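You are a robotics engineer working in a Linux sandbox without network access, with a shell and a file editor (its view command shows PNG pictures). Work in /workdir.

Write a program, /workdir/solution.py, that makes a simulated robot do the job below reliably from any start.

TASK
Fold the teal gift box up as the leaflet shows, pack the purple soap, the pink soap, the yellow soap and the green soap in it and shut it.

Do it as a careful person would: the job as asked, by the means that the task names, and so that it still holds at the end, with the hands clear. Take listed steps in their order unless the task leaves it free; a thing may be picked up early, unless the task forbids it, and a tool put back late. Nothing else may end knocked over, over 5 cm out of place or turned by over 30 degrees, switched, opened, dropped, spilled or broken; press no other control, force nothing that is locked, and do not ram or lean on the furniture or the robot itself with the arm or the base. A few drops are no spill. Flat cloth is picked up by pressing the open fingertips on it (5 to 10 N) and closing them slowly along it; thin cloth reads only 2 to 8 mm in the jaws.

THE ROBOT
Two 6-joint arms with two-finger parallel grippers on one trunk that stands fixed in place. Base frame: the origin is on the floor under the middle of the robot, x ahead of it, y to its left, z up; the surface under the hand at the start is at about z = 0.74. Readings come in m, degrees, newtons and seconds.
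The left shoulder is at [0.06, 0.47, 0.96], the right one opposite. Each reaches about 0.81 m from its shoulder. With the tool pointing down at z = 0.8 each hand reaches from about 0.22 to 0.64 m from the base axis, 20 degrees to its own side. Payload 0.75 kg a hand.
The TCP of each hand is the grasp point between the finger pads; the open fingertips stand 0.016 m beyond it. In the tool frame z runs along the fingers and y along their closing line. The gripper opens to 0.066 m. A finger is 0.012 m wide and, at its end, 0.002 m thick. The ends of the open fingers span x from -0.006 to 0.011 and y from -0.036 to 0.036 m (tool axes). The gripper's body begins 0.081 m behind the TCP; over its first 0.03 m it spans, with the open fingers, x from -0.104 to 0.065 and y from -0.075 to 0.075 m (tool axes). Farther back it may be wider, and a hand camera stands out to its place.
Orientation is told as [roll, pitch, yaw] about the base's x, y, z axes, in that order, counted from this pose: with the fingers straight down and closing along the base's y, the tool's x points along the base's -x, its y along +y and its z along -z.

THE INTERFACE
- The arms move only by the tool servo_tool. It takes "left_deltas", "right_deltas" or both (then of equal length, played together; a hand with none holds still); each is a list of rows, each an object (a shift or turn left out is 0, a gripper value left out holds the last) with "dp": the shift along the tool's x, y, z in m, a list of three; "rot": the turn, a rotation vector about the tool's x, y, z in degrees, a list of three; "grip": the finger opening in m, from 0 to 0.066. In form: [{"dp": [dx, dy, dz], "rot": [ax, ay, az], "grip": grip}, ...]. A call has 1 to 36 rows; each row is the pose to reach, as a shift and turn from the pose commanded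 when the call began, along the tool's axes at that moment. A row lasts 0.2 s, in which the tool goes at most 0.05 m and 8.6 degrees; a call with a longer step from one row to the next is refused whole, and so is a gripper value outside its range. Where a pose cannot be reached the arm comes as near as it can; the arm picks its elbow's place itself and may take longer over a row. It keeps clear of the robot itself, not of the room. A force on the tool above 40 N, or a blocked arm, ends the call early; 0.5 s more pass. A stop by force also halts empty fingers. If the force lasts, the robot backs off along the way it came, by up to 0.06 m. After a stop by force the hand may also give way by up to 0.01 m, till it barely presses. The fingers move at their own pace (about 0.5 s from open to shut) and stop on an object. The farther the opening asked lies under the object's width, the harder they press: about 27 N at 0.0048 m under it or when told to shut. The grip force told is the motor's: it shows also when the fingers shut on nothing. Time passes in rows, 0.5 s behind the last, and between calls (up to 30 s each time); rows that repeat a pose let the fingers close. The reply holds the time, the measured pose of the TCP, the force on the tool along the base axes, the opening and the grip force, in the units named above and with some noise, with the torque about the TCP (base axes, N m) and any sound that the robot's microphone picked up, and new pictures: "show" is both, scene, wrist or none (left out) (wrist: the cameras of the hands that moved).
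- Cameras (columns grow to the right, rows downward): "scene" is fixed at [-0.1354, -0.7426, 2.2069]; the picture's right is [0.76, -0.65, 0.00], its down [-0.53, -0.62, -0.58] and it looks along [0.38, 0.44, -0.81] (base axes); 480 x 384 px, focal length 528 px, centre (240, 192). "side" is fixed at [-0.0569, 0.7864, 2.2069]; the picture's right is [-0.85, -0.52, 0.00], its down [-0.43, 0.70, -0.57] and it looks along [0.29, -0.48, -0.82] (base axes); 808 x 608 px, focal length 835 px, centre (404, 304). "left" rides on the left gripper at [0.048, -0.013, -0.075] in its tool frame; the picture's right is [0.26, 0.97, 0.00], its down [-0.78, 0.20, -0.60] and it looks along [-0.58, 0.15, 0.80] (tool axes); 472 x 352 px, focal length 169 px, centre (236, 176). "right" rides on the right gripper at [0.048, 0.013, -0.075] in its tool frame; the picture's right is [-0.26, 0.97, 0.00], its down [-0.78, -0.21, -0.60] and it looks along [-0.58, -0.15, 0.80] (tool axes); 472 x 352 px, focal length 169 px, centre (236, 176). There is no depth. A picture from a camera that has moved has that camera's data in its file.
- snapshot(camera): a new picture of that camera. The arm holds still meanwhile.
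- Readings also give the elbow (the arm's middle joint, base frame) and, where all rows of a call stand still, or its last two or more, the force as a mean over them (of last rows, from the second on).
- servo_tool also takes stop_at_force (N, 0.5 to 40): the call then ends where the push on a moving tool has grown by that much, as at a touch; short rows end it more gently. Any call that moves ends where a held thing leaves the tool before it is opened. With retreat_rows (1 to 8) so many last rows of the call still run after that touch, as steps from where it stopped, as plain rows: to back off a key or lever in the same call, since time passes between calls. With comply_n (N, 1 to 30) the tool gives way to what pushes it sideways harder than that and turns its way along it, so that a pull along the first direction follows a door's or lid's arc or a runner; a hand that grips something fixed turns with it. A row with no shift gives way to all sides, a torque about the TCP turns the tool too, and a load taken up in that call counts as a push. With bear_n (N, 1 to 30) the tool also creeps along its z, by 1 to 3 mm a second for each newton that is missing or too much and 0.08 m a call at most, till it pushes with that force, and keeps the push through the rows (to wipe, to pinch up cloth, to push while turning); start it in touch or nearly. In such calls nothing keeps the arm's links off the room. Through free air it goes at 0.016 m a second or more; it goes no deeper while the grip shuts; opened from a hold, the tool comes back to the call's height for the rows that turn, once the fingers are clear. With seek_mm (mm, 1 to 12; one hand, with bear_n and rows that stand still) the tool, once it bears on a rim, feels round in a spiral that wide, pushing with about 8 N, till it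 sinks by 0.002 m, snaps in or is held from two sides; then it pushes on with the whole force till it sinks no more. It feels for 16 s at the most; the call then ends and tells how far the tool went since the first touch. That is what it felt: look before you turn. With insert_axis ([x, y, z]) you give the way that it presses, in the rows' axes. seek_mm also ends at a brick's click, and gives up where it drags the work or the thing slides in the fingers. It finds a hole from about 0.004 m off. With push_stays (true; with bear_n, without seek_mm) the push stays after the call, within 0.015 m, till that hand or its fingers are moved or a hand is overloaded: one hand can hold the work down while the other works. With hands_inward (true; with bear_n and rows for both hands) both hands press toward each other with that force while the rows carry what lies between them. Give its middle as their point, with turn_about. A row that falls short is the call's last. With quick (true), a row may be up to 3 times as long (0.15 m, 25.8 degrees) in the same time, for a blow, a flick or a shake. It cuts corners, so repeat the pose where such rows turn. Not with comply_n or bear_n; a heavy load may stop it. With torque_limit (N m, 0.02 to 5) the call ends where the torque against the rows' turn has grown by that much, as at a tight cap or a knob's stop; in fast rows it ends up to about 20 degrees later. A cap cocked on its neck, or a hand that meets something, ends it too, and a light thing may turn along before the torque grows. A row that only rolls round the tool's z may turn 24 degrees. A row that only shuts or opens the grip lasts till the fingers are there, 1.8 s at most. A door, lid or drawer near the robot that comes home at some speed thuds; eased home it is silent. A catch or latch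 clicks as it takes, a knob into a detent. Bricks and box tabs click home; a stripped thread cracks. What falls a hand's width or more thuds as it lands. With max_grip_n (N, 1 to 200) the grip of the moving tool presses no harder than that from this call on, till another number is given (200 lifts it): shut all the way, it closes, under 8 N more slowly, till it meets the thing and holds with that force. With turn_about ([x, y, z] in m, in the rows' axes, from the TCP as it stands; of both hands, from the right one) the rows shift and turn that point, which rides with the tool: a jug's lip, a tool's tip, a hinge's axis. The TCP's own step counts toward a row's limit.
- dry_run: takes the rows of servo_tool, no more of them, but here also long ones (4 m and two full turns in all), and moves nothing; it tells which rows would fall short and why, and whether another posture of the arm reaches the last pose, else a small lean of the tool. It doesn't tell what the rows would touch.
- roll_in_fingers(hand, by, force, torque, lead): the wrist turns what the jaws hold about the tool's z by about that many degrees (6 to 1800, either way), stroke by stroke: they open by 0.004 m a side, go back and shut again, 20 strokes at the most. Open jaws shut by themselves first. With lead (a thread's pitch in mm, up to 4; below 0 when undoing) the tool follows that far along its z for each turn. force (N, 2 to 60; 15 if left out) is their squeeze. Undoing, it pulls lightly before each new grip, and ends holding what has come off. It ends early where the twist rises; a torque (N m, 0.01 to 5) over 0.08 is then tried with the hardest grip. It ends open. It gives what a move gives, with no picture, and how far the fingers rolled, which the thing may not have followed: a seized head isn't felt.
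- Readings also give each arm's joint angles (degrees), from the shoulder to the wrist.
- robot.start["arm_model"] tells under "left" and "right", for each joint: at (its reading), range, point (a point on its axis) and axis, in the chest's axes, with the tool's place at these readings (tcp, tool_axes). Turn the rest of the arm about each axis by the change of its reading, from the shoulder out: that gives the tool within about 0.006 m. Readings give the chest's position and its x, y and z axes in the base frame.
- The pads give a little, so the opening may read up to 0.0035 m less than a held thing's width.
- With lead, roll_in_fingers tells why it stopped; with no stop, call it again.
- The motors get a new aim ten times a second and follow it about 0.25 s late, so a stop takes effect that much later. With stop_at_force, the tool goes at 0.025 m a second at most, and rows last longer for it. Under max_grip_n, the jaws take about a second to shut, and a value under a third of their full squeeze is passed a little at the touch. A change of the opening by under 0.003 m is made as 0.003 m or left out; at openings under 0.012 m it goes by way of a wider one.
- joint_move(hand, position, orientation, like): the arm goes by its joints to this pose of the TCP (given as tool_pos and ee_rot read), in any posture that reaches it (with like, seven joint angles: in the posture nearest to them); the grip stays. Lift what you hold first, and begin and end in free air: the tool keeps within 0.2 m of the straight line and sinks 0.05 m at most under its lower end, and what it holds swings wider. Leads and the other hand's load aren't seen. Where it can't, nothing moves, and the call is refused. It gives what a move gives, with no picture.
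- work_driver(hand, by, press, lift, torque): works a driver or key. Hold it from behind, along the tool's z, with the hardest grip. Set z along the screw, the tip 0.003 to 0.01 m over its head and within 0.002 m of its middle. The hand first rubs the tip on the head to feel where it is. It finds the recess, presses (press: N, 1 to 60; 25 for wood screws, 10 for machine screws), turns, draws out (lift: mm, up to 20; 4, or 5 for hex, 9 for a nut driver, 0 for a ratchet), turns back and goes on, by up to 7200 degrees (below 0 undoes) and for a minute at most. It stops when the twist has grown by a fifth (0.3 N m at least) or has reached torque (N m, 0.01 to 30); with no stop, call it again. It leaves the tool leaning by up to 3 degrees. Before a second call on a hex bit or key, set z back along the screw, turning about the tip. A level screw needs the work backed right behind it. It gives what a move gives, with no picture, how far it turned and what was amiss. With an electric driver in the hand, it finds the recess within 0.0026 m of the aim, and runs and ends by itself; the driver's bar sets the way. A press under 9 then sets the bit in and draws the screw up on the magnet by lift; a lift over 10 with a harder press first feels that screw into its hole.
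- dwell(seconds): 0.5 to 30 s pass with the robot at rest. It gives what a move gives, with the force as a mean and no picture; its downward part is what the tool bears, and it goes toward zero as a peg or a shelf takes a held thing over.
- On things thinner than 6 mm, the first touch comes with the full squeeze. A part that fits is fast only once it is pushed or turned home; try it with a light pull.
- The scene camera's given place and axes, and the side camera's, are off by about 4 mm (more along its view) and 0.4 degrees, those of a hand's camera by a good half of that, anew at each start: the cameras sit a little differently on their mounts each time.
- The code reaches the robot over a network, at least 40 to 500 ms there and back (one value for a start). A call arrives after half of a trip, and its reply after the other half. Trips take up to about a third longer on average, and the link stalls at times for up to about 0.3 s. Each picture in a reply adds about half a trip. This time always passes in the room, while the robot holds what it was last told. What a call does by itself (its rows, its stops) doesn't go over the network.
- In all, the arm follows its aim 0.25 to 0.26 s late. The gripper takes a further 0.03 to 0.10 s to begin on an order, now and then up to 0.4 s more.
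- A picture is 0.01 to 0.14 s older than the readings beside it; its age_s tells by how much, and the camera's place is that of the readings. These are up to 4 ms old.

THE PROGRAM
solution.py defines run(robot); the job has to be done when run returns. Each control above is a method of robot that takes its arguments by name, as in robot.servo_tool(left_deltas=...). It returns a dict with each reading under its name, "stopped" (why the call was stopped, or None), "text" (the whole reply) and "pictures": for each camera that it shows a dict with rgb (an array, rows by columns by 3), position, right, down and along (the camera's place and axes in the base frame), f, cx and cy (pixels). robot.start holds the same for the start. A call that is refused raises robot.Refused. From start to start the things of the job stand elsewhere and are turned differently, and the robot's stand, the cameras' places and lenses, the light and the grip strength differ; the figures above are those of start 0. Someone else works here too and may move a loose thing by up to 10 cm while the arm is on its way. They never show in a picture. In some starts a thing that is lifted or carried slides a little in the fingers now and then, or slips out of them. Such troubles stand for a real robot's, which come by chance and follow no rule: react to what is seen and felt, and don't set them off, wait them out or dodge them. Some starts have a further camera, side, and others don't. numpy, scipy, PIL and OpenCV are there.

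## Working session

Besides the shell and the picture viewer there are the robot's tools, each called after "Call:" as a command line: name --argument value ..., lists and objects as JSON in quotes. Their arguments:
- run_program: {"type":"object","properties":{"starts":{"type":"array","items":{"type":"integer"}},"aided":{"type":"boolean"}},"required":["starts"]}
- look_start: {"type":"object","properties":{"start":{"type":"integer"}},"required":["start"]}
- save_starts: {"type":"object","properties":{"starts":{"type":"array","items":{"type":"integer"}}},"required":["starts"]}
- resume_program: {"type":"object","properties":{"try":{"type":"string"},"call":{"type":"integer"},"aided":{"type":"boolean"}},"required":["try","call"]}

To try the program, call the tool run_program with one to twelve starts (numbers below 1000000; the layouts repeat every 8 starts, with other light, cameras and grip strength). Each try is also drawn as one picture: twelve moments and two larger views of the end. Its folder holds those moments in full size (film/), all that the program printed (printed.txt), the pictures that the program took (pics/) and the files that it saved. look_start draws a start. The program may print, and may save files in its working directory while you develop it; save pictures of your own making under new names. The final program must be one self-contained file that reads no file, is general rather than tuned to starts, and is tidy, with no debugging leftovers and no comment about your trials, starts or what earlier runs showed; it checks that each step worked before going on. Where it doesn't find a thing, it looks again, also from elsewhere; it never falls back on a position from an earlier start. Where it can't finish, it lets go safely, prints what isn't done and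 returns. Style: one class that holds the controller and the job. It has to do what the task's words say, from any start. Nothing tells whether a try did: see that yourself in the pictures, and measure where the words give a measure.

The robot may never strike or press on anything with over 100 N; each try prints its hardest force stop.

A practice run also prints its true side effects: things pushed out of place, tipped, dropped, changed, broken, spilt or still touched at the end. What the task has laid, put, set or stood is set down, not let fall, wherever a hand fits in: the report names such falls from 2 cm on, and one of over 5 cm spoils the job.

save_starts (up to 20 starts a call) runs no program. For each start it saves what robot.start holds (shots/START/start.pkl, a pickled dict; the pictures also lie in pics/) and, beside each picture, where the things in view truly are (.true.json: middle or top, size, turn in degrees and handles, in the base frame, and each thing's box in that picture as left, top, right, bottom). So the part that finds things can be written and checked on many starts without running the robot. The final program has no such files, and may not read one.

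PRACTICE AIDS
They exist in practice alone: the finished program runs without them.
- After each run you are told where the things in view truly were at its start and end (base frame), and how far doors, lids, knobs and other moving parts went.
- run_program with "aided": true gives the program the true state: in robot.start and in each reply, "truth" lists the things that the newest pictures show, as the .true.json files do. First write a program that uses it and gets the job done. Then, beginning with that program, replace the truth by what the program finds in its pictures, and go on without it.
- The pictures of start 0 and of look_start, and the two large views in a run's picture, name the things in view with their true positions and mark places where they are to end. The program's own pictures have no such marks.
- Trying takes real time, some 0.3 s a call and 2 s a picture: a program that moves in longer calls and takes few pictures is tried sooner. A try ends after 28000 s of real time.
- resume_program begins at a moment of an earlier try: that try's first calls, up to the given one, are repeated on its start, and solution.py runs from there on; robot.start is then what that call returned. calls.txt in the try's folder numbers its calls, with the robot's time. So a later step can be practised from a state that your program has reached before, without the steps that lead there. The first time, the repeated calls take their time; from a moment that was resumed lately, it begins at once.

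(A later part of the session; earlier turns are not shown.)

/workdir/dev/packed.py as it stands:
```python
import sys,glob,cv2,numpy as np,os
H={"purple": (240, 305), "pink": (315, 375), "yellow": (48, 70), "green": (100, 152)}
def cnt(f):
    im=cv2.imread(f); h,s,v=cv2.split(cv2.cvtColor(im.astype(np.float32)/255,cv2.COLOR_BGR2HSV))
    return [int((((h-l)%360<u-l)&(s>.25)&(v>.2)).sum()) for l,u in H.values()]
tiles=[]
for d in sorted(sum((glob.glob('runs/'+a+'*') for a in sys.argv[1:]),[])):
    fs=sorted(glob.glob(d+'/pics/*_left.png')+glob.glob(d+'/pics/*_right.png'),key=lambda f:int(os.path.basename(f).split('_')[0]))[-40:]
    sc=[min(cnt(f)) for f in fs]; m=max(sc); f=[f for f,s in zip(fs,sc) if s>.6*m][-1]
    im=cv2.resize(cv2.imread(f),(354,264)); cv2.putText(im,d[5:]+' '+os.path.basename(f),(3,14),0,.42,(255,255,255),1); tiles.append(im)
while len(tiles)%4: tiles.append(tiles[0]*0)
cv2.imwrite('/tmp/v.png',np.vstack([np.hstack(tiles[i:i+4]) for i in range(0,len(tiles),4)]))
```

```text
truly, parts that move: teal gift box left side turns from 90 (shut) to 0 (open) degrees: 0 at the start, -0.1 to 130.2 on the way, 89.7 at the end; teal gift box left front ear turns from 90 (shut) to 0 (open) degrees: 0 at the start, 0 to 141.6 on the way, 89.5 at the end; teal gift box left back ear turns from 90 (shut) to 0 (open) degrees: 0 at the start, 0 to 144.7 on the way, 90.1 at the end; teal gift box right front ear turns from 90 (shut) to 0 (open) degrees: 0 at the start, 0 to 141.9 on the way, 89.5 at the end; teal gift box inner wall turns from 90 (shut) to 0 (open) degrees: -0 at the start, -6.2 to 122.8 on the way, 97.1 at the end; teal gift box front wall turns from 90 (shut) to 0 (open) degrees: -0 at the start, -1 to 92.4 on the way, 89.3 at the end; teal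 gift box wall top turns from 90 (shut) to 0 (open) degrees: -0 at the start, -3.1 to 93.9 on the way, 81.8 at the end; teal gift box right side turns from 90 (shut) to 0 (open) degrees: 0 at the start, -0.1 to 132.3 on the way, 89.5 at the end
park soap: the right hand cannot reach [ 0.577 -0.162  0.824]
The box is folded, packed and shut.

start 102: the program ran to its end; ended at 1022 s after 475 calls; force stops 0; side effects: none; picture: runs/141_start102/film.png
truly, at the start (base frame, m): teal gift box middle [0.401, 0.014, 0.741], turned -93.0 degrees; purple soap middle [0.382, 0.235, 0.749], turned -72.0 degrees; teal gift box inside top [0.403, 0.014, 0.743], turned -93.0 degrees; pink soap middle [0.556, 0.277, 0.749], turned -66.0 degrees; yellow soap middle [0.467, -0.233, 0.749], turned -88.0 degrees; green soap middle [0.616, -0.274, 0.749], turned -95.0 degrees; teal gift box right side middle [0.394, -0.118, 0.741], turned to 0.0 degrees (shut 90.0, open 0.0); teal gift box right front ear middle [0.313, -0.113, 0.741], turned to 0.0 degrees (shut 90.0, open 0.0); teal gift box right back ear middle [0.473, -0.122, 0.741], turned to 0.0 degrees (shut 90.0, open 0.0); teal gift box right lid wing middle [0.551, -0.117, 0.741], turned to 0.0 degrees (shut 90.0, open 0.0); teal gift box left front ear middle [0.327, 0.15, 0.741], turned to 0.0 degrees (shut 90.0, open 0.0); teal gift box front wall middle [0.322, 0.018, 0.741], turned to -0.0 degrees (shut 90.0, open 0.0); teal gift box back wall middle [0.481, 0.009, 0.741], turned to -0.0 degrees (shut 90.0, open 0.0); teal gift box wall top middle [0.298, 0.02, 0.741], turned to -0.0 degrees (shut 90.0, open 0.0); teal gift box left side middle [0.409, 0.146, 0.741], turned to 0.0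 degrees (shut 90.0, open 0.0); teal gift box inner wall middle [0.274, 0.021, 0.741], turned to -0.0 degrees (shut 90.0, open 0.0)
truly, at the end (base frame, m): teal gift box middle [0.366, 0.052, 0.741], turned -178.0 degrees; teal gift box inside top [0.366, 0.05, 0.743], turned -178.0 degrees; yellow soap middle [0.344, 0.048, 0.752], turned -180.0 degrees; green soap middle [0.294, 0.046, 0.752], turned -179.0 degrees; teal gift box wall top middle [0.364, 0.108, 0.783], turned to 83.1 degrees (shut 90.0, open 0.0); teal gift box front wall middle [0.364, 0.111, 0.762], turned to 89.3 degrees (shut 90.0, open 0.0); teal gift box lid flap middle [0.365, 0.1, 0.766], turned to 86.3 degrees (shut 90.0, open 0.0); teal gift box inner wall middle [0.365, 0.104, 0.763], turned to 95.8 degrees (shut 90.0, open 0.0); teal gift box left front ear middle [0.45, 0.111, 0.762], turned to 89.5 degrees (shut 90.0, open 0.0); teal gift box lid middle [0.366, 0.045, 0.783], turned to 93.0 degrees (shut 90.0, open 0.0); teal gift box right front ear middle [0.279, 0.105, 0.762], turned to 89.5 degrees (shut 90.0, open 0.0); teal gift box left lid wing middle [0.472, 0.051, 0.768], turned to 93.4 degrees (shut 90.0, open 0.0); teal gift box left side middle [0.478, 0.055, 0.762], turned to 89.7 degrees (shut 90.0, open 0.0); teal gift box back wall middle [0.368, -0.008, 0.762], turned to 86.9 degrees (shut 90.0, open 0.0); teal gift box right lid wing middle [0.262, 0.044, 0.768], turned to 98.7 degrees (shut 90.0, open 0.0); teal gift box right side middle [0.255, 0.049, 0.762], turned to 89.7 degrees (shut 90.0, open 0.0)
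truly, parts that move: teal gift box right side turns from 90 (shut) to 0 (open) degrees: 0 at the start, 0 to 132.1 on the way, 89.7 at the end; teal gift box right front ear turns from 90 (shut) to 0 (open) degrees: 0 at the start, -0.2 to 138.9 on the way, 89.5 at the end; teal gift box right back ear turns from 90 (shut) to 0 (open) degrees: 0 at the start, 0 to 145.1 on the way, 92.5 at the end; teal gift box right lid wing turns from 90 (shut) to 0 (open) degrees: 0 at the start, 0 to 166.2 on the way, 98.7 at the end; teal gift box left front ear turns from 90 (shut) to 0 (open) degrees: 0 at the start, -0.1 to 142.3 on the way, 89.5 at the end; teal gift box front wall turns from 90 (shut) to 0 (open) degrees: -0 at the start, -1.2 to 92.2 on the way, 89.3 at the end; teal gift box back wall turns from 90 (shut) to 0 (open) degrees: -0 at the start, -1.1 to 90.7 on the way, 86.9 at the end; teal gift box wall top turns from 90 (shut) to 0 (open) degrees: -0 at the start, -2.4 to 94.1 on the way, 83.1 at the end
The box is folded, packed and shut.

start 103: the program ran to its end; ended at 1118 s after 527 calls; force stops 0; side effects: none; picture: runs/141_start103/film.png
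truly, at the start (base frame, m): teal gift box middle [0.402, -0.002, 0.741], turned -84.0 degrees; purple soap middle [0.443, 0.202, 0.749], turned -75.0 degrees; teal gift box inside top [0.404, -0.002, 0.743], turned -84.0 degrees; pink soap middle [0.613, 0.293, 0.749], turned -123.0 degrees; yellow soap middle [0.379, -0.273, 0.749], turned -95.0 degrees; green soap middle [0.563, -0.224, 0.749], turned -65.0 degrees; teal gift box right side middle [0.416, -0.133, 0.741], turned to 0.0 degrees (shut 90.0, open 0.0); teal gift box right front ear middle [0.335, -0.142, 0.741], turned to 0.0 degrees (shut 90.0, open 0.0); teal gift box right back ear middle [0.494, -0.125, 0.741], turned to 0.0 degrees (shut 90.0, open 0.0); teal gift box left front ear middle [0.307, 0.121, 0.741], turned to 0.0 degrees (shut 90.0, open 0.0); teal gift box front wall middle [0.323, -0.01, 0.741], turned to -0.0 degrees (shut 90.0, open 0.0); teal gift box left side middle [0.388, 0.13, 0.741], turned to 0.0 degrees (shut 90.0, open 0.0); teal gift box wall top middle [0.299, -0.013, 0.741], turned to -0.0 degrees (shut 90.0, open 0.0); teal gift box inner wall middle [0.276, -0.015, 0.741], turned to -0.0 degrees (shut 90.0, open 0.0); teal gift box right lid wing middle [0.571, -0.107, 0.741], turned to 0.0 degrees (shut 90.0, open 0.0); teal gift box back wall middle [0.481, 0.006, 0.741], turned to -0.0 degrees (shut 90.0, open 0.0)
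truly, at the end (base frame, m): teal gift box middle [0.365, 0.048, 0.741], turned -179.0 degrees; teal gift box inside top [0.365, 0.046, 0.743], turned -179.0 degrees; pink soap middle [0.438, 0.051, 0.752], turned -179.0 degrees; yellow soap middle [0.344, 0.04, 0.752], turned 175.0 degrees; green soap middle [0.292, 0.043, 0.752], turned -178.0 degrees; teal gift box wall top middle [0.364, 0.104, 0.783], turned to 82.9 degrees (shut 90.0, open 0.0); teal gift box front wall middle [0.364, 0.107, 0.762], turned to 89.3 degrees (shut 90.0, open 0.0); teal gift box inner wall middle [0.365, 0.1, 0.763], turned to 96.1 degrees (shut 90.0, open 0.0); teal gift box lid flap middle [0.365, 0.096, 0.764], turned to 85.2 degrees (shut 90.0, open 0.0); teal gift box lid middle [0.365, 0.041, 0.781], turned to 94.3 degrees (shut 90.0, open 0.0); teal gift box right front ear middle [0.279, 0.102, 0.762], turned to 89.5 degrees (shut 90.0, open 0.0); teal gift box left lid wing middle [0.47, 0.044, 0.766], turned to 98.7 degrees (shut 90.0, open 0.0); teal gift box left side middle [0.477, 0.049, 0.762], turned to 89.6 degrees (shut 90.0, open 0.0); teal gift box back wall middle [0.366, -0.012, 0.762], turned to 87.0 degrees (shut 90.0, open 0.0); teal gift box right side middle [0.254, 0.046, 0.762], turned to 89.6 degrees (shut 90.0, open 0.0); teal gift box right back ear middle [0.278, -0.009, 0.762], turned to 89.3 degrees (shut 90.0, open 0.0)
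truly, parts that move: teal gift box right side turns from 90 (shut) to 0 (open) degrees: 0 at the start, -0.1 to 131.5 on the way, 89.6 at the end; teal gift box right front ear turns from 90 (shut) to 0 (open) degrees: 0 at the start, 0 to 143.2 on the way, 89.5 at the end; teal gift box right back ear turns from 90 (shut) to 0 (open) degrees: 0 at the start, 0 to 144.6 on the way, 89.3 at the end; teal gift box left front ear turns from 90 (shut) to 0 (open) degrees: 0 at the start, 0 to 142.5 on the way, 89.5 at the end; teal gift box front wall turns from 90 (shut) to 0 (open) degrees: -0 at the start, -2.7 to 92.4 on the way, 89.3 at the end; teal gift box left side turns from 90 (shut) to 0 (open) degrees: 0 at the start, -0.1 to 129.9 on the way, 89.6 at the end; teal gift box wall top turns from 90 (shut) to 0 (open) degrees: -0 at the start, -2.6 to 94.6 on the way, 82.9 at the end; teal gift box inner wall turns from 90 (shut) to 0 (open) degrees: -0 at the start, -5.6 to 123.9 on the way, 96.1 at the end
pack soap: the right hand holds 0.0 mm
The box is folded, packed and shut.

start 104: the program ran to its end; ended at 1231 s after 507 calls; force stops 0; side effects: none; picture: runs/141_start104/film.png
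truly, at the start (base frame, m): teal gift box middle [0.388, -0.002, 0.741], turned -101.0 degrees; purple soap middle [0.404, 0.27, 0.749], turned -46.0 degrees; teal gift box inside top [0.389, -0.002, 0.743], turned -101.0 degrees; pink soap middle [0.604, 0.185, 0.749], turned -60.0 degrees; yellow soap middle [0.395, -0.284, 0.749], turned -68.0 degrees; green soap middle [0.506, -0.23, 0.749], turned -107.0 degrees; teal gift box left front ear middle [0.333, 0.143, 0.741], turned to 0.0 degrees (shut 90.0, open 0.0); teal gift box left side middle [0.413, 0.128, 0.741], turned to 0.0 degrees (shut 90.0, open 0.0); teal gift box left back ear middle [0.49, 0.113, 0.741], turned to 0.0 degrees (shut 90.0, open 0.0); teal gift box front wall middle [0.309, 0.013, 0.741], turned to -0.0 degrees (shut 90.0, open 0.0); teal gift box wall top middle [0.286, 0.018, 0.741], turned to -0.0 degrees (shut 90.0, open 0.0); teal gift box inner wall middle [0.263, 0.022, 0.741], turned to -0.0 degrees (shut 90.0, open 0.0); teal gift box left lid wing middle [0.565, 0.089, 0.741], turned to 0.0 degrees (shut 90.0, open 0.0); teal gift box back wall middle [0.466, -0.017, 0.741], turned to -0.0 degrees (shut 90.0, open 0.0); teal gift box right front ear middle [0.283, -0.116, 0.741], turned to 0.0 degrees (shut 90.0, open 0.0); teal gift box right side middle [0.363, -0.131, 0.741], turned to 0.0 degrees (shut 90.0, open 0.0)
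truly, at the end (base frame, m): teal gift box middle [0.367, 0.044, 0.741], turned -177.0 degrees; purple soap middle [0.392, 0.043, 0.752], turned -175.0 degrees; teal gift box inside top [0.367, 0.043, 0.743], turned -177.0 degrees; pink soap middle [0.441, 0.045, 0.752], turned -176.0 degrees; yellow soap middle [0.344, 0.048, 0.752], turned -176.0 degrees; teal gift box wall top middle [0.364, 0.1, 0.783], turned to 83.6 degrees (shut 90.0, open 0.0); teal gift box front wall middle [0.364, 0.104, 0.762], turned to 89.3 degrees (shut 90.0, open 0.0); teal gift box inner wall middle [0.364, 0.096, 0.763], turned to 95.4 degrees (shut 90.0, open 0.0); teal gift box lid flap middle [0.364, 0.092, 0.764], turned to 85.2 degrees (shut 90.0, open 0.0); teal gift box left front ear middle [0.45, 0.105, 0.762], turned to 89.5 degrees (shut 90.0, open 0.0); teal gift box lid middle [0.367, 0.037, 0.781], turned to 94.3 degrees (shut 90.0, open 0.0); teal gift box right front ear middle [0.278, 0.095, 0.762], turned to 89.5 degrees (shut 90.0, open 0.0); teal gift box left lid wing middle [0.472, 0.045, 0.766], turned to 99.0 degrees (shut 90.0, open 0.0); teal gift box left side middle [0.479, 0.051, 0.762], turned to 89.6 degrees (shut 90.0, open 0.0); teal gift box back wall middle [0.371, -0.016, 0.762], turned to 87.0 degrees (shut 90.0, open 0.0); teal gift box right lid wing middle [0.263, 0.033, 0.766], turned to 97.6 degrees (shut 90.0, open 0.0)
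truly, parts that move: teal gift box left front ear turns from 90 (shut) to 0 (open) degrees: 0 at the start, -0.6 to 143.6 on the way, 89.5 at the end; teal gift box left side turns from 90 (shut) to 0 (open) degrees: 0 at the start, -0.1 to 134.3 on the way, 89.6 at the end; teal gift box left back ear turns from 90 (shut) to 0 (open) degrees: 0 at the start, -0.5 to 144.3 on the way, 91.4 at the end; teal gift box front wall turns from 90 (shut) to 0 (open) degrees: -0 at the start, -0.2 to 91.8 on the way, 89.3 at the end; teal gift box wall top turns from 90 (shut) to 0 (open) degrees: -0 at the start, -0 to 94.1 on the way, 83.6 at the end; teal gift box inner wall turns from 90 (shut) to 0 (open) degrees: -0 at the start, -0.1 to 117.4 on the way, 95.4 at the end; teal gift box left lid wing turns from 90 (shut) to 0 (open) degrees: 0 at the start, 0 to 165.8 on the way, 99 at the end; teal gift box back wall turns from 90 (shut) to 0 (open) degrees: -0 at the start, -1.9 to 90.7 on the way, 87 at the end
The box is folded, packed and shut.

start 105: the program ran to its end; ended at 1112 s after 498 calls; force stops 0; side effects: none; picture: runs/141_start105/film.png
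truly, at the start (base frame, m): teal gift box middle [0.38, 0.002, 0.741], turned -94.0 degrees; purple soap middle [0.305, 0.281, 0.749], turned -85.0 degrees; teal gift box inside top [0.382, 0.002, 0.743], turned -94.0 degrees; pink soap middle [0.574, 0.206, 0.749], turned -94.0 degrees; yellow soap middle [0.306, -0.218, 0.749], turned -99.0 degrees; green soap middle [0.549, -0.213, 0.749], turned -49.0 degrees; teal gift box left side middle [0.39, 0.133, 0.741], turned to 0.0 degrees (shut 90.0, open 0.0); teal gift box left front ear middle [0.309, 0.139, 0.741], turned to 0.0 degrees (shut 90.0, open 0.0); teal gift box left back ear middle [0.469, 0.127, 0.741], turned to 0.0 degrees (shut 90.0, open 0.0); teal gift box right front ear middle [0.29, -0.124, 0.741], turned to 0.0 degrees (shut 90.0, open 0.0); teal gift box right side middle [0.371, -0.13, 0.741], turned to 0.0 degrees (shut 90.0, open 0.0); teal gift box right back ear middle [0.45, -0.136, 0.741], turned to 0.0 degrees (shut 90.0, open 0.0); teal gift box front wall middle [0.301, 0.007, 0.741], turned to -0.0 degrees (shut 90.0, open 0.0); teal gift box wall top middle [0.277, 0.009, 0.741], turned to -0.0 degrees (shut 90.0, open 0.0); teal gift box inner wall middle [0.254, 0.011, 0.741], turned to -0.0 degrees (shut 90.0, open 0.0); teal gift box left lid wing middle [0.546, 0.112, 0.741], turned to 0.0 degrees (shut 90.0, open 0.0)
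truly, at the end (base frame, m): teal gift box middle [0.371, 0.047, 0.741], turned -178.0 degrees; purple soap middle [0.395, 0.037, 0.752], turned -176.0 degrees; teal gift box inside top [0.371, 0.045, 0.743], turned -178.0 degrees; pink soap middle [0.444, 0.042, 0.752], turned -177.0 degrees; teal gift box wall top middle [0.368, 0.103, 0.783], turned to 82.5 degrees (shut 90.0, open 0.0); teal gift box front wall middle [0.368, 0.106, 0.762], turned to 89.3 degrees (shut 90.0, open 0.0); teal gift box inner wall middle [0.369, 0.099, 0.763], turned to 96.4 degrees (shut 90.0, open 0.0); teal gift box lid flap middle [0.369, 0.094, 0.764], turned to 85.1 degrees (shut 90.0, open 0.0); teal gift box left front ear middle [0.454, 0.106, 0.762], turned to 89.5 degrees (shut 90.0, open 0.0); teal gift box lid middle [0.371, 0.039, 0.781], turned to 94.3 degrees (shut 90.0, open 0.0); teal gift box left lid wing middle [0.476, 0.046, 0.766], turned to 96.7 degrees (shut 90.0, open 0.0); teal gift box left side middle [0.482, 0.051, 0.762], turned to 89.5 degrees (shut 90.0, open 0.0); teal gift box back wall middle [0.373, -0.014, 0.762], turned to 87.0 degrees (shut 90.0, open 0.0); teal gift box right lid wing middle [0.266, 0.037, 0.766], turned to 99.0 degrees (shut 90.0, open 0.0); teal gift box right side middle [0.259, 0.042, 0.762], turned to 89.5 degrees (shut 90.0, open 0.0); teal gift box left back ear middle [0.461, -0.006, 0.762], turned to 89.3 degrees (shut 90.0, open 0.0)
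truly, parts that move: teal gift box left side turns from 90 (shut) to 0 (open) degrees: 0 at the start, -0.1 to 132.2 on the way, 89.5 at the end; teal gift box left front ear turns from 90 (shut) to 0 (open) degrees: 0 at the start, 0 to 141.4 on the way, 89.5 at the end; teal gift box left back ear turns from 90 (shut) to 0 (open) degrees: 0 at the start, -0.2 to 143.3 on the way, 89.3 at the end; teal gift box right front ear turns from 90 (shut) to 0 (open) degrees: 0 at the start, -0.8 to 141.2 on the way, 89.5 at the end; teal gift box right side turns from 90 (shut) to 0 (open) degrees: 0 at the start, -0.1 to 134.5 on the way, 89.5 at the end; teal gift box right back ear turns from 90 (shut) to 0 (open) degrees: 0 at the start, -0.8 to 144.8 on the way, 91 at the end; teal gift box front wall turns from 90 (shut) to 0 (open) degrees: -0 at the start, -0 to 92.3 on the way, 89.3 at the end; teal gift box wall top turns from 90 (shut) to 0 (open) degrees: -0 at the start, -3.1 to 94.4 on the way, 82.5 at the end
The box is folded, packed and shut.

start 106: the program ran to its end; ended at 1070 s after 501 calls; force stops 0; side effects: none; picture: runs/141_start106/film.png
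truly, at the start (base frame, m): teal gift box middle [0.395, 0.04, 0.741], turned -89.0 degrees; purple soap middle [0.426, 0.257, 0.749], turned -124.0 degrees; teal gift box inside top [0.397, 0.04, 0.743], turned -89.0 degrees; pink soap middle [0.587, 0.273, 0.749], turned -65.0 degrees; yellow soap middle [0.304, -0.189, 0.749], turned -130.0 degrees; green soap middle [0.476, -0.22, 0.749], turned -68.0 degrees; teal gift box right front ear middle [0.317, -0.094, 0.741], turned to 0.0 degrees (shut 90.0, open 0.0); teal gift box right side middle [0.399, -0.093, 0.741], turned to 0.0 degrees (shut 90.0, open 0.0); teal gift box left side middle [0.392, 0.172, 0.741], turned to 0.0 degrees (shut 90.0, open 0.0); teal gift box left front ear middle [0.311, 0.17, 0.741], turned to 0.0 degrees (shut 90.0, open 0.0); teal gift box right back ear middle [0.478, -0.09, 0.741], turned to 0.0 degrees (shut 90.0, open 0.0); teal gift box front wall middle [0.316, 0.038, 0.741], turned to -0.0 degrees (shut 90.0, open 0.0); teal gift box wall top middle [0.292, 0.037, 0.741], turned to -0.0 degrees (shut 90.0, open 0.0); teal gift box left back ear middle [0.471, 0.173, 0.741], turned to 0.0 degrees (shut 90.0, open 0.0); teal gift box inner wall middle [0.268, 0.037, 0.741], turned to -0.0 degrees (shut 90.0, open 0.0); teal gift box back wall middle [0.475, 0.041, 0.741], turned to -0.0 degrees (shut 90.0, open 0.0)
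truly, at the end (base frame, m): teal gift box middle [0.369, 0.045, 0.741], turned -177.0 degrees; purple soap middle [0.394, 0.038, 0.752], turned -179.0 degrees; teal gift box inside top [0.369, 0.043, 0.743], turned -177.0 degrees; pink soap middle [0.445, 0.041, 0.752], turned -177.0 degrees; yellow soap middle [0.346, 0.04, 0.752], turned -178.0 degrees; green soap middle [0.295, 0.038, 0.752], turned -176.0 degrees; teal gift box wall top middle [0.367, 0.101, 0.783], turned to 83.2 degrees (shut 90.0, open 0.0); teal gift box front wall middle [0.366, 0.104, 0.762], turned to 89.3 degrees (shut 90.0, open 0.0); teal gift box inner wall middle [0.367, 0.097, 0.763], turned to 95.7 degrees (shut 90.0, open 0.0); teal gift box lid flap middle [0.367, 0.092, 0.761], turned to 84.1 degrees (shut 90.0, open 0.0); teal gift box left front ear middle [0.452, 0.104, 0.762], turned to 89.5 degrees (shut 90.0, open 0.0); teal gift box lid middle [0.369, 0.038, 0.78], turned to 95.4 degrees (shut 90.0, open 0.0); teal gift box right front ear middle [0.281, 0.097, 0.762], turned to 89.5 degrees (shut 90.0, open 0.0); teal gift box left lid wing middle [0.474, 0.044, 0.765], turned to 98.5 degrees (shut 90.0, open 0.0); teal gift box back wall middle [0.372, -0.015, 0.762], turned to 87.2 degrees (shut 90.0, open 0.0); teal gift box left side middle [0.481, 0.05, 0.762], turned to 89.6 degrees (shut 90.0, open 0.0)
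truly, parts that move: teal gift box right front ear turns from 90 (shut) to 0 (open) degrees: 0 at the start, -1.8 to 139.5 on the way, 89.5 at the end; teal gift box right side turns from 90 (shut) to 0 (open) degrees: 0 at the start, 0 to 135.2 on the way, 88.6 at the end; teal gift box left side turns from 90 (shut) to 0 (open) degrees: 0 at the start, 0 to 133.5 on the way, 89.6 at the end; teal gift box left front ear turns from 90 (shut) to 0 (open) degrees: 0 at the start, 0 to 138.7 on the way, 89.5 at the end; teal gift box right back ear turns from 90 (shut) to 0 (open) degrees: 0 at the start, -1.8 to 143.8 on the way, 89.6 at the end; teal gift box front wall turns from 90 (shut) to 0 (open) degrees: -0 at the start, -0.1 to 92.1 on the way, 89.3 at the end; teal gift box wall top turns from 90 (shut) to 0 (open) degrees: -0 at the start, -3.5 to 94 on the way, 83.2 at the end; teal gift box left back ear turns from 90 (shut) to 0 (open) degrees: 0 at the start, 0 to 144.8 on the way, 89.6 at the end
pack soap: the left hand holds 0.0 mm
The box is folded, packed and shut.

start 107: the program ran to its end; ended at 1157 s after 474 calls; force stops 0; side effects: none; picture: runs/141_start107/film.png
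truly, at the start (base frame, m): teal gift box middle [0.385, -0.019, 0.741], turned -95.0 degrees; purple soap middle [0.331, 0.287, 0.749], turned -66.0 degrees; teal gift box inside top [0.387, -0.019, 0.743], turned -95.0 degrees; pink soap middle [0.508, 0.283, 0.749], turned -134.0 degrees; yellow soap middle [0.298, -0.246, 0.749], turned -104.0 degrees; green soap middle [0.415, -0.236, 0.749], turned -58.0 degrees; teal gift box left side middle [0.397, 0.113, 0.741], turned to 0.0 degrees (shut 90.0, open 0.0); teal gift box left front ear middle [0.316, 0.12, 0.741], turned to 0.0 degrees (shut 90.0, open 0.0); teal gift box left back ear middle [0.476, 0.105, 0.741], turned to 0.0 degrees (shut 90.0, open 0.0); teal gift box left lid wing middle [0.552, 0.088, 0.741], turned to 0.0 degrees (shut 90.0, open 0.0); teal gift box front wall middle [0.305, -0.011, 0.741], turned to -0.0 degrees (shut 90.0, open 0.0); teal gift box back wall middle [0.464, -0.026, 0.741], turned to -0.0 degrees (shut 90.0, open 0.0); teal gift box wall top middle [0.282, -0.009, 0.741], turned to -0.0 degrees (shut 90.0, open 0.0); teal gift box inner wall middle [0.258, -0.007, 0.741], turned to -0.0 degrees (shut 90.0, open 0.0); teal gift box lid middle [0.539, -0.033, 0.741], turned to -0.0 degrees (shut 90.0, open 0.0); teal gift box right front ear middle [0.292, -0.143, 0.741], turned to 0.0 degrees (shut 90.0, open 0.0)
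truly, at the end (base frame, m): teal gift box middle [0.372, 0.042, 0.741], turned -179.0 degrees; teal gift box inside top [0.372, 0.041, 0.743], turned -179.0 degrees; yellow soap middle [0.348, 0.04, 0.752], turned -180.0 degrees; green soap middle [0.299, 0.038, 0.752], turned 180.0 degrees; teal gift box wall top middle [0.371, 0.099, 0.783], turned to 82.7 degrees (shut 90.0, open 0.0); teal gift box front wall middle [0.371, 0.102, 0.762], turned to 89.3 degrees (shut 90.0, open 0.0); teal gift box inner wall middle [0.371, 0.095, 0.763], turned to 96.2 degrees (shut 90.0, open 0.0); teal gift box lid flap middle [0.371, 0.09, 0.764], turned to 85.4 degrees (shut 90.0, open 0.0); teal gift box lid middle [0.372, 0.035, 0.781], turned to 94.0 degrees (shut 90.0, open 0.0); teal gift box right front ear middle [0.285, 0.097, 0.762], turned to 89.5 degrees (shut 90.0, open 0.0); teal gift box left lid wing middle [0.477, 0.039, 0.767], turned to 98.1 degrees (shut 90.0, open 0.0); teal gift box back wall middle [0.373, -0.018, 0.762], turned to 87.0 degrees (shut 90.0, open 0.0); teal gift box left side middle [0.484, 0.044, 0.762], turned to 89.6 degrees (shut 90.0, open 0.0); teal gift box right lid wing middle [0.268, 0.036, 0.767], turned to 98.7 degrees (shut 90.0, open 0.0); teal gift box right side middle [0.261, 0.04, 0.762], turned to 89.6 degrees (shut 90.0, open 0.0); teal gift box left back ear middle [0.462, -0.012, 0.762], turned to 89.3 degrees (shut 90.0, open 0.0)
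truly, parts that move: teal gift box left side turns from 90 (shut) to 0 (open) degrees: 0 at the start, -0.1 to 129.7 on the way, 89.6 at the end; teal gift box left front ear turns from 90 (shut) to 0 (open) degrees: 0 at the start, 0 to 142.5 on the way, 89.5 at the end; teal gift box left back ear turns from 90 (shut) to 0 (open) degrees: 0 at the start, 0 to 144.3 on the way, 89.3 at the end; teal gift box left lid wing turns from 90 (shut) to 0 (open) degrees: 0 at the start, 0 to 164.2 on the way, 98.1 at the end; teal gift box front wall turns from 90 (shut) to 0 (open) degrees: -0 at the start, -0 to 92.6 on the way, 89.3 at the end; teal gift box back wall turns from 90 (shut) to 0 (open) degrees: -0 at the start, -1.6 to 90.7 on the way, 87 at the end; teal gift box wall top turns from 90 (shut) to 0 (open) degrees: -0 at the start, -2.2 to 94.6 on the way, 82.7 at the end; teal gift box inner wall turns from 90 (shut) to 0 (open) degrees: -0 at the start, -5 to 122.3 on the way, 96.2 at the end
The box is folded, packed and shut.

start 108: the program ran to its end; ended at 1210 s after 503 calls; force stops 0; side effects: none; picture: runs/141_start108/film.png
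truly, at the start (base frame, m): teal gift box middle [0.387, 0.028, 0.741], turned -59.0 degrees; purple soap middle [0.434, 0.323, 0.749], turned -83.0 degrees; teal gift box inside top [0.388, 0.029, 0.743], turned -59.0 degrees; pink soap middle [0.551, 0.316, 0.749], turned -103.0 degrees; yellow soap middle [0.508, -0.168, 0.749], turned -112.0 degrees; green soap middle [0.603, -0.264, 0.749], turned -54.0 degrees; teal gift box left side middle [0.318, 0.141, 0.741], turned to 0.0 degrees (shut 90.0, open 0.0); teal gift box left back ear middle [0.385, 0.182, 0.741], turned to 0.0 degrees (shut 90.0, open 0.0); teal gift box left front ear middle [0.249, 0.098, 0.741], turned to -0.0 degrees (shut 90.0, open 0.0); teal gift box right front ear middle [0.386, -0.127, 0.741], turned to 0.0 degrees (shut 90.0, open 0.0); teal gift box inner wall middle [0.278, -0.038, 0.741], turned to -0.0 degrees (shut 90.0, open 0.0); teal gift box wall top middle [0.298, -0.026, 0.741], turned to -0.0 degrees (shut 90.0, open 0.0); teal gift box front wall middle [0.319, -0.014, 0.741], turned to -0.0 degrees (shut 90.0, open 0.0); teal gift box back wall middle [0.455, 0.07, 0.741], turned to -0.0 degrees (shut 90.0, open 0.0); teal gift box right side middle [0.456, -0.085, 0.741], turned to 0.0 degrees (shut 90.0, open 0.0); teal gift box left lid wing middle [0.457, 0.214, 0.741], turned to 0.0 degrees (shut 90.0, open 0.0)
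truly, at the end (base frame, m): teal gift box middle [0.37, 0.051, 0.741], turned -177.0 degrees; purple soap middle [0.397, 0.048, 0.752], turned -175.0 degrees; teal gift box inside top [0.37, 0.049, 0.743], turned -177.0 degrees; pink soap middle [0.444, 0.052, 0.752], turned -177.0 degrees; green soap middle [0.297, 0.047, 0.752], turned -177.0 degrees; teal gift box wall top middle [0.368, 0.107, 0.783], turned to 82.6 degrees (shut 90.0, open 0.0); teal gift box front wall middle [0.368, 0.11, 0.762], turned to 89.3 degrees (shut 90.0, open 0.0); teal gift box inner wall middle [0.368, 0.103, 0.763], turned to 96.4 degrees (shut 90.0, open 0.0); teal gift box lid flap middle [0.368, 0.099, 0.762], turned to 84.5 degrees (shut 90.0, open 0.0); teal gift box lid middle [0.371, 0.044, 0.78], turned to 95.0 degrees (shut 90.0, open 0.0); teal gift box right front ear middle [0.282, 0.103, 0.762], turned to 89.5 degrees (shut 90.0, open 0.0); teal gift box back wall middle [0.373, -0.009, 0.762], turned to 87.1 degrees (shut 90.0, open 0.0); teal gift box left lid wing middle [0.476, 0.051, 0.766], turned to 94.6 degrees (shut 90.0, open 0.0); teal gift box left side middle [0.482, 0.056, 0.762], turned to 89.7 degrees (shut 90.0, open 0.0); teal gift box right lid wing middle [0.265, 0.041, 0.766], turned to 94.3 degrees (shut 90.0, open 0.0); teal gift box right side middle [0.259, 0.046, 0.762], turned to 89.7 degrees (shut 90.0, open 0.0)
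truly, parts that move: teal gift box left side turns from 90 (shut) to 0 (open) degrees: 0 at the start, 0 to 130.5 on the way, 89.7 at the end; teal gift box left back ear turns from 90 (shut) to 0 (open) degrees: 0 at the start, -0.3 to 144.6 on the way, 93.2 at the end; teal gift box left front ear turns from 90 (shut) to 0 (open) degrees: -0 at the start, -0 to 144.8 on the way, 89.5 at the end; teal gift box right front ear turns from 90 (shut) to 0 (open) degrees: 0 at the start, -2 to 141.7 on the way, 89.5 at the end; teal gift box inner wall turns from 90 (shut) to 0 (open) degrees: -0 at the start, -0 to 122.1 on the way, 96.4 at the end; teal gift box wall top turns from 90 (shut) to 0 (open) degrees: -0 at the start, -0 to 94.1 on the way, 82.6 at the end; teal gift box front wall turns from 90 (shut) to 0 (open) degrees: -0 at the start, -0 to 92.4 on the way, 89.3 at the end; teal gift box back wall turns from 90 (shut) to 0 (open) degrees: -0 at the start, -0.9 to 90.7 on the way, 87.1 at the end
pack soap: the left hand holds 0.0 mm
The box is folded, packed and shut.

start 109: the program ran to its end; ended at 1240 s after 478 calls; force stops 0; side effects: none; picture: runs/141_start109/film.png
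truly, at the start (base frame, m): teal gift box middle [0.403, 0.03, 0.741], turned -87.0 degrees; purple soap middle [0.4, 0.305, 0.749], turned -98.0 degrees; teal gift box inside top [0.404, 0.03, 0.743], turned -87.0 degrees; pink soap middle [0.583, 0.272, 0.749], turned -66.0 degrees; yellow soap middle [0.308, -0.215, 0.749], turned -73.0 degrees; green soap middle [0.587, -0.198, 0.749], turned -85.0 degrees; teal gift box left side middle [0.395, 0.162, 0.741], turned to 0.0 degrees (shut 90.0, open 0.0); teal gift box left back ear middle [0.474, 0.166, 0.741], turned to 0.0 degrees (shut 90.0, open 0.0); teal gift box left front ear middle [0.314, 0.157, 0.741], turned to 0.0 degrees (shut 90.0, open 0.0); teal gift box right front ear middle [0.329, -0.107, 0.741], turned to 0.0 degrees (shut 90.0, open 0.0); teal gift box right side middle [0.41, -0.102, 0.741], turned to 0.0 degrees (shut 90.0, open 0.0); teal gift box left lid wing middle [0.552, 0.16, 0.741], turned to 0.0 degrees (shut 90.0, open 0.0); teal gift box front wall middle [0.323, 0.025, 0.741], turned to -0.0 degrees (shut 90.0, open 0.0); teal gift box wall top middle [0.299, 0.024, 0.741], turned to -0.0 degrees (shut 90.0, open 0.0); teal gift box inner wall middle [0.276, 0.023, 0.741], turned to -0.0 degrees (shut 90.0, open 0.0); teal gift box right back ear middle [0.489, -0.097, 0.741], turned to 0.0 degrees (shut 90.0, open 0.0)
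truly, at the end (base frame, m): teal gift box middle [0.377, 0.047, 0.741], turned -177.0 degrees; purple soap middle [0.401, 0.042, 0.752], turned -176.0 degrees; teal gift box inside top [0.377, 0.045, 0.743], turned -177.0 degrees; pink soap middle [0.449, 0.047, 0.752], turned -176.0 degrees; yellow soap middle [0.354, 0.044, 0.752], turned -177.0 degrees; green soap middle [0.306, 0.044, 0.752], turned -178.0 degrees; teal gift box wall top middle [0.374, 0.103, 0.783], turned to 82.5 degrees (shut 90.0, open 0.0); teal gift box front wall middle [0.374, 0.106, 0.762], turned to 89.3 degrees (shut 90.0, open 0.0); teal gift box inner wall middle [0.374, 0.099, 0.763], turned to 96.4 degrees (shut 90.0, open 0.0); teal gift box lid flap middle [0.374, 0.095, 0.764], turned to 85.3 degrees (shut 90.0, open 0.0); teal gift box left front ear middle [0.46, 0.107, 0.762], turned to 89.5 degrees (shut 90.0, open 0.0); teal gift box lid middle [0.377, 0.04, 0.781], turned to 94.1 degrees (shut 90.0, open 0.0); teal gift box right front ear middle [0.288, 0.099, 0.762], turned to 89.5 degrees (shut 90.0, open 0.0); teal gift box back wall middle [0.379, -0.013, 0.762], turned to 87.0 degrees (shut 90.0, open 0.0); teal gift box left lid wing middle [0.482, 0.047, 0.767], turned to 97.5 degrees (shut 90.0, open 0.0); teal gift box left side middle [0.488, 0.052, 0.762], turned to 89.7 degrees (shut 90.0, open 0.0)
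truly, parts that move: teal gift box left side turns from 90 (shut) to 0 (open) degrees: 0 at the start, 0 to 132.1 on the way, 89.7 at the end; teal gift box left back ear turns from 90 (shut) to 0 (open) degrees: 0 at the start, -0.3 to 145 on the way, 92.6 at the end; teal gift box left front ear turns from 90 (shut) to 0 (open) degrees: 0 at the start, 0 to 141.3 on the way, 89.5 at the end; teal gift box right front ear turns from 90 (shut) to 0 (open) degrees: 0 at the start, -0.6 to 139.7 on the way, 89.5 at the end; teal gift box right side turns from 90 (shut) to 0 (open) degrees: 0 at the start, -0.1 to 134.4 on the way, 89.5 at the end; teal gift box left lid wing turns from 90 (shut) to 0 (open) degrees: 0 at the start, 0 to 163.6 on the way, 97.5 at the end; teal gift box front wall turns from 90 (shut) to 0 (open) degrees: -0 at the start, -0 to 92.2 on the way, 89.3 at the end; teal gift box wall top turns from 90 (shut) to 0 (open) degrees: -0 at the start, -0 to 94 on the way, 82.5 at the end
The box is folded, packed and shut.

start 110: the program ran to its end; ended at 1241 s after 513 calls; force stops 0; side effects: none; picture: runs/141_start110/film.png
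truly, at the start (base frame, m): teal gift box middle [0.401, 0.014, 0.741], turned -93.0 degrees; purple soap middle [0.382, 0.235, 0.749], turned -72.0 degrees; teal gift box inside top [0.403, 0.014, 0.743], turned -93.0 degrees; pink soap middle [0.556, 0.276, 0.749], turned -66.0 degrees; yellow soap middle [0.467, -0.233, 0.749], turned -88.0 degrees; green soap middle [0.616, -0.274, 0.749], turned -95.0 degrees; teal gift box left front ear middle [0.327, 0.15, 0.741], turned to 0.0 degrees (shut 90.0, open 0.0); teal gift box left side middle [0.409, 0.146, 0.741], turned to 0.0 degrees (shut 90.0, open 0.0); teal gift box front wall middle [0.322, 0.018, 0.741], turned to -0.0 degrees (shut 90.0, open 0.0); teal gift box wall top middle [0.298, 0.019, 0.741], turned to -0.0 degrees (shut 90.0, open 0.0); teal gift box inner wall middle [0.274, 0.021, 0.741], turned to -0.0 degrees (shut 90.0, open 0.0); teal gift box left back ear middle [0.487, 0.141, 0.741], turned to 0.0 degrees (shut 90.0, open 0.0); teal gift box right front ear middle [0.313, -0.114, 0.741], turned to 0.0 degrees (shut 90.0, open 0.0); teal gift box right side middle [0.394, -0.118, 0.741], turned to 0.0 degrees (shut 90.0, open 0.0); teal gift box back wall middle [0.481, 0.009, 0.741], turned to -0.0 degrees (shut 90.0, open 0.0); teal gift box left lid wing middle [0.564, 0.127, 0.741], turned to 0.0 degrees (shut 90.0, open 0.0)
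truly, at the end (base frame, m): teal gift box middle [0.376, 0.048, 0.741], turned -177.0 degrees; purple soap middle [0.402, 0.038, 0.752], turned -177.0 degrees; teal gift box inside top [0.376, 0.046, 0.743], turned -177.0 degrees; pink soap middle [0.449, 0.046, 0.752], turned -177.0 degrees; teal gift box wall top middle [0.373, 0.104, 0.783], turned to 82.5 degrees (shut 90.0, open 0.0); teal gift box front wall middle [0.373, 0.107, 0.762], turned to 89.3 degrees (shut 90.0, open 0.0); teal gift box lid flap middle [0.374, 0.096, 0.766], turned to 86.1 degrees (shut 90.0, open 0.0); teal gift box inner wall middle [0.374, 0.1, 0.763], turned to 96.4 degrees (shut 90.0, open 0.0); teal gift box left front ear middle [0.459, 0.108, 0.762], turned to 89.5 degrees (shut 90.0, open 0.0); teal gift box lid middle [0.376, 0.041, 0.782], turned to 93.3 degrees (shut 90.0, open 0.0); teal gift box right front ear middle [0.288, 0.1, 0.762], turned to 89.5 degrees (shut 90.0, open 0.0); teal gift box left lid wing middle [0.483, 0.048, 0.767], turned to 91.0 degrees (shut 90.0, open 0.0); teal gift box back wall middle [0.379, -0.012, 0.762], turned to 86.9 degrees (shut 90.0, open 0.0); teal gift box left side middle [0.487, 0.053, 0.762], turned to 89.6 degrees (shut 90.0, open 0.0); teal gift box right lid wing middle [0.271, 0.039, 0.768], turned to 98.1 degrees (shut 90.0, open 0.0); teal gift box right side middle [0.264, 0.043, 0.762], turned to 89.6 degrees (shut 90.0, open 0.0)
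truly, parts that move: teal gift box left front ear turns from 90 (shut) to 0 (open) degrees: 0 at the start, 0 to 143 on the way, 89.5 at the end; teal gift box left side turns from 90 (shut) to 0 (open) degrees: 0 at the start, 0 to 132.5 on the way, 89.6 at the end; teal gift box front wall turns from 90 (shut) to 0 (open) degrees: -0 at the start, -0 to 92.2 on the way, 89.3 at the end; teal gift box wall top turns from 90 (shut) to 0 (open) degrees: -0 at the start, -0.2 to 94 on the way, 82.5 at the end; teal gift box inner wall turns from 90 (shut) to 0 (open) degrees: -0 at the start, -0 to 121.8 on the way, 96.4 at the end; teal gift box left back ear turns from 90 (shut) to 0 (open) degrees: 0 at the start, -0.2 to 144.7 on the way, 91 at the end; teal gift box right front ear turns from 90 (shut) to 0 (open) degrees: 0 at the start, 0 to 141.5 on the way, 89.5 at the end; teal gift box right side turns from 90 (shut) to 0 (open) degrees: 0 at the start, 0 to 132.8 on the way, 89.6 at the end
pack soap: the right hand holds 0.0 mm
The box is folded, packed and shut.
```

```bash
cd /workdir && cmp solution.py dev/final_140.py && echo same; python3 dev/packed.py 141 && cp /tmp/v.png /workdir/dev/packed_141.png; for d in runs/141_* runs/140_*; do echo "$d: $(tr '\n' '|' < $d/printed.txt)"; done
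```

```text
same
runs/141_start100: The box is folded, packed and shut.|
runs/141_start101: park soap: the right hand cannot reach [ 0.577 -0.162  0.824]|The box is folded, packed and shut.|
runs/141_start102: The box is folded, packed and shut.|
runs/141_start103: pack soap: the right hand holds 0.0 mm|The box is folded, packed and shut.|
runs/141_start104: The box is folded, packed and shut.|
runs/141_start105: The box is folded, packed and shut.|
runs/141_start106: pack soap: the left hand holds 0.0 mm|The box is folded, packed and shut.|
runs/141_start107: The box is folded, packed and shut.|
runs/141_start108: pack soap: the left hand holds 0.0 mm|The box is folded, packed and shut.|
runs/141_start109: The box is folded, packed and shut.|
runs/141_start110: pack soap: the right hand holds 0.0 mm|The box is folded, packed and shut.|
runs/141_start99: The box is folded, packed and shut.|
runs/140_start87: The box is folded, packed and shut.|
runs/140_start88: pack soap: the left hand holds 0.0 mm|The box is folded, packed and shut.|
runs/140_start89: park soap: the right hand holds 0.0 mm|The box is folded, packed and shut.|
runs/140_start90: The box is folded, packed and shut.|
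runs/140_start91: pack soap: the left hand holds 0.0 mm|The box is folded, packed and shut.|
runs/140_start92: The box is folded, packed and shut.|
runs/140_start93: pack soap: the left hand holds 0.0 mm|The box is folded, packed and shut.|
runs/140_start94: The box is folded, packed and shut.|
runs/140_start95: The box is folded, packed and shut.|
runs/140_start96: The box is folded, packed and shut.|
runs/140_start97: The box is folded, packed and shut.|
runs/140_start98: The box is folded, packed and shut.|
```

View /workdir/dev/packed_141.png

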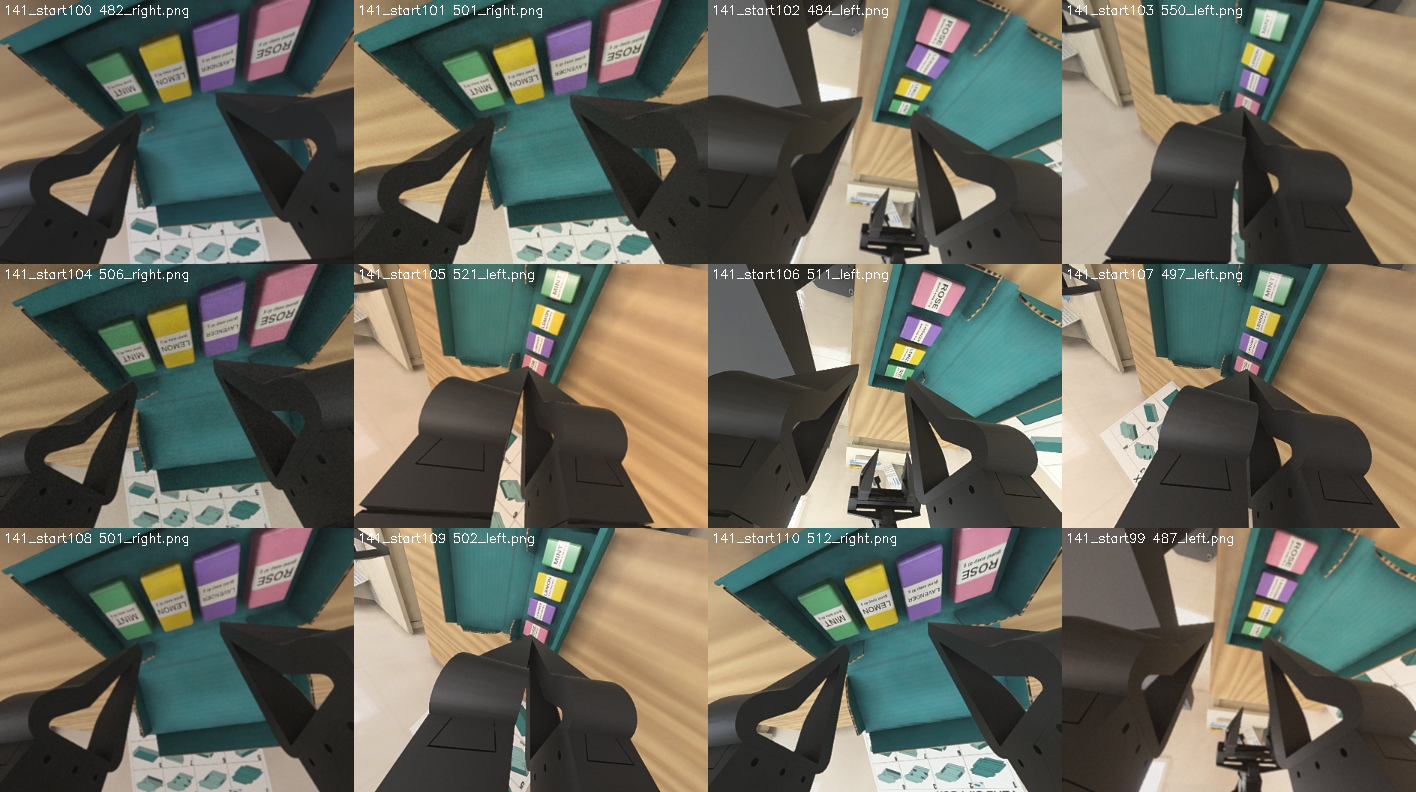

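```bash
cd /workdir && grep -n "def " solution.py | sed -n '60,200p' | awk '{printf "%s ", $0; if (NR%1==0) print ""}' | cut -c1-90 | tail -75; grep -n "open(\|pickle\|imwrite\|truth\|np.load\|np.save\|print(" solution.py
```

```text
1023:    def shift_box(self, x, short=0.006, over=0.006): 
1026:        def at(hand, z, squeeze=0.0, down=0.0, touch=True, frame=None): 
1050:    def scoop(self, hand, x, y, z, toward=90, push=(0, 0, 0), frame=None): 
1054:    def edge_scoop(self, hand, x, y, z, eased=0.0, ahead=0.0): 
1058:    def off_edge(self, hand, y, gap): 
1062:    def flap_arc(self, hand, x, crease, radii, angles, force=0.0, frame=None): 
1072:    def start_side(self, hand): 
1074:        def at(y, z): 
1083:    def fold_side(self, hand): 
1085:        def arc(angles, force=0.0): 
1096:    def fold_ears(self, ears): 
1098:        def at(hand, angle, side=85, grip=None): 
1116:    def raise_front(self, hand): 
1118:        def at(angle, y): 
1132:    def roll_front(self, hand): 
1135:        def side(y, z, out, grip, push=0): 
1138:        def at(x, z, grip, back, ahead=0.0, down=0.0): 
1141:        def on_wall(x, z, *rest): 
1166:    def press_top(self, hand): 
1168:        def at(z, down=0.0): 
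1180:    def lock_front(self, hands): 
1199:    def pinch(self, hand, grip=None, frame=None): 
1203:    def take_tray(self, hand, x, y, yaw): 
1211:    def move_tray(self, x, y, yaw): 
1221:    def get_under(self, hand, outside, inside): 
1234:    def sideways(self): 
1238:    def fold_flap(self, hand, name, angle): 
1240:        def frame(): 
1243:        def arc(angles, force=0.0): 
1247:        def beyond(distance, z): 
1263:    def raise_back(self): 
1265:        def at(y, z): 
1268:        def arc(angles): 
1278:    def shut_lid(self): 
1281:        def on_lid(back, lid, away=0.0): 
1290:        def on_back(lean, ahead, down): 
1293:        def on_front(y, z, lean=25, grip=0.033, ahead=0.0): 
1296:        def guide(*steps): 
1327:    def press_lid(self): 
1329:        def at(z, down=0.0): 
1335:    def settled_lid(self): 
1344:    def in_box_frame(self, place): 
1348:    def over_floor(self, x, y): 
1353:    def in_tray(self, place, margin=0.0): 
1356:    def by_wall(self, place): 
1360:    def by_lid(self, place): 
1366:    def in_the_way(self, name, margin=0.0): 
1371:    def drag_soap(self, hand, place): 
1373:        def at(y, z): 
1381:    def take_soap(self, name): 
1384:        def at(frame, height, grip=None, back=0.0): 
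1412:    def lift_soap(self, hand): 
1418:    def set_down(self, hand, goal): 
1428:    def lay_aside(self, name, hand, at): 
1430:        def rank(place): 
1444:    def park_soap(self, name): 
1451:    def clear_table(self): 
1462:    def carry_in(self, hand, at, slot): 
1488:    def pack_soap(self, name, slot): 
1498:    def filled_slots(self, laid): 
1514:    def pack(self): 
1536:    def attempt(self, step, *arguments): 
1546:    def fold(self, creases, step, *arguments): 
1549:        def short(): 
1565:    def prepare(self): 
1570:    def fold_sides(self): 
1576:    def fold_all_ears(self): 
1580:    def fold_front(self): 
1583:    def lock(self): 
1588:    def fold_flaps(self): 
1593:    def fold_back(self): 
1596:    def shut(self): 
1607:    def stages(self): 
1613:    def work(self): 
1626:def run(robot): 
1542:            print("%s: %s" % (step.__name__.replace("_", " "), trouble))
1619:                print("Giving up: %s. Not done: %s." % (trouble, ", ".join(name for name, _ in stages[number:])))
1623:        print("The box is folded, packed and shut.")
```

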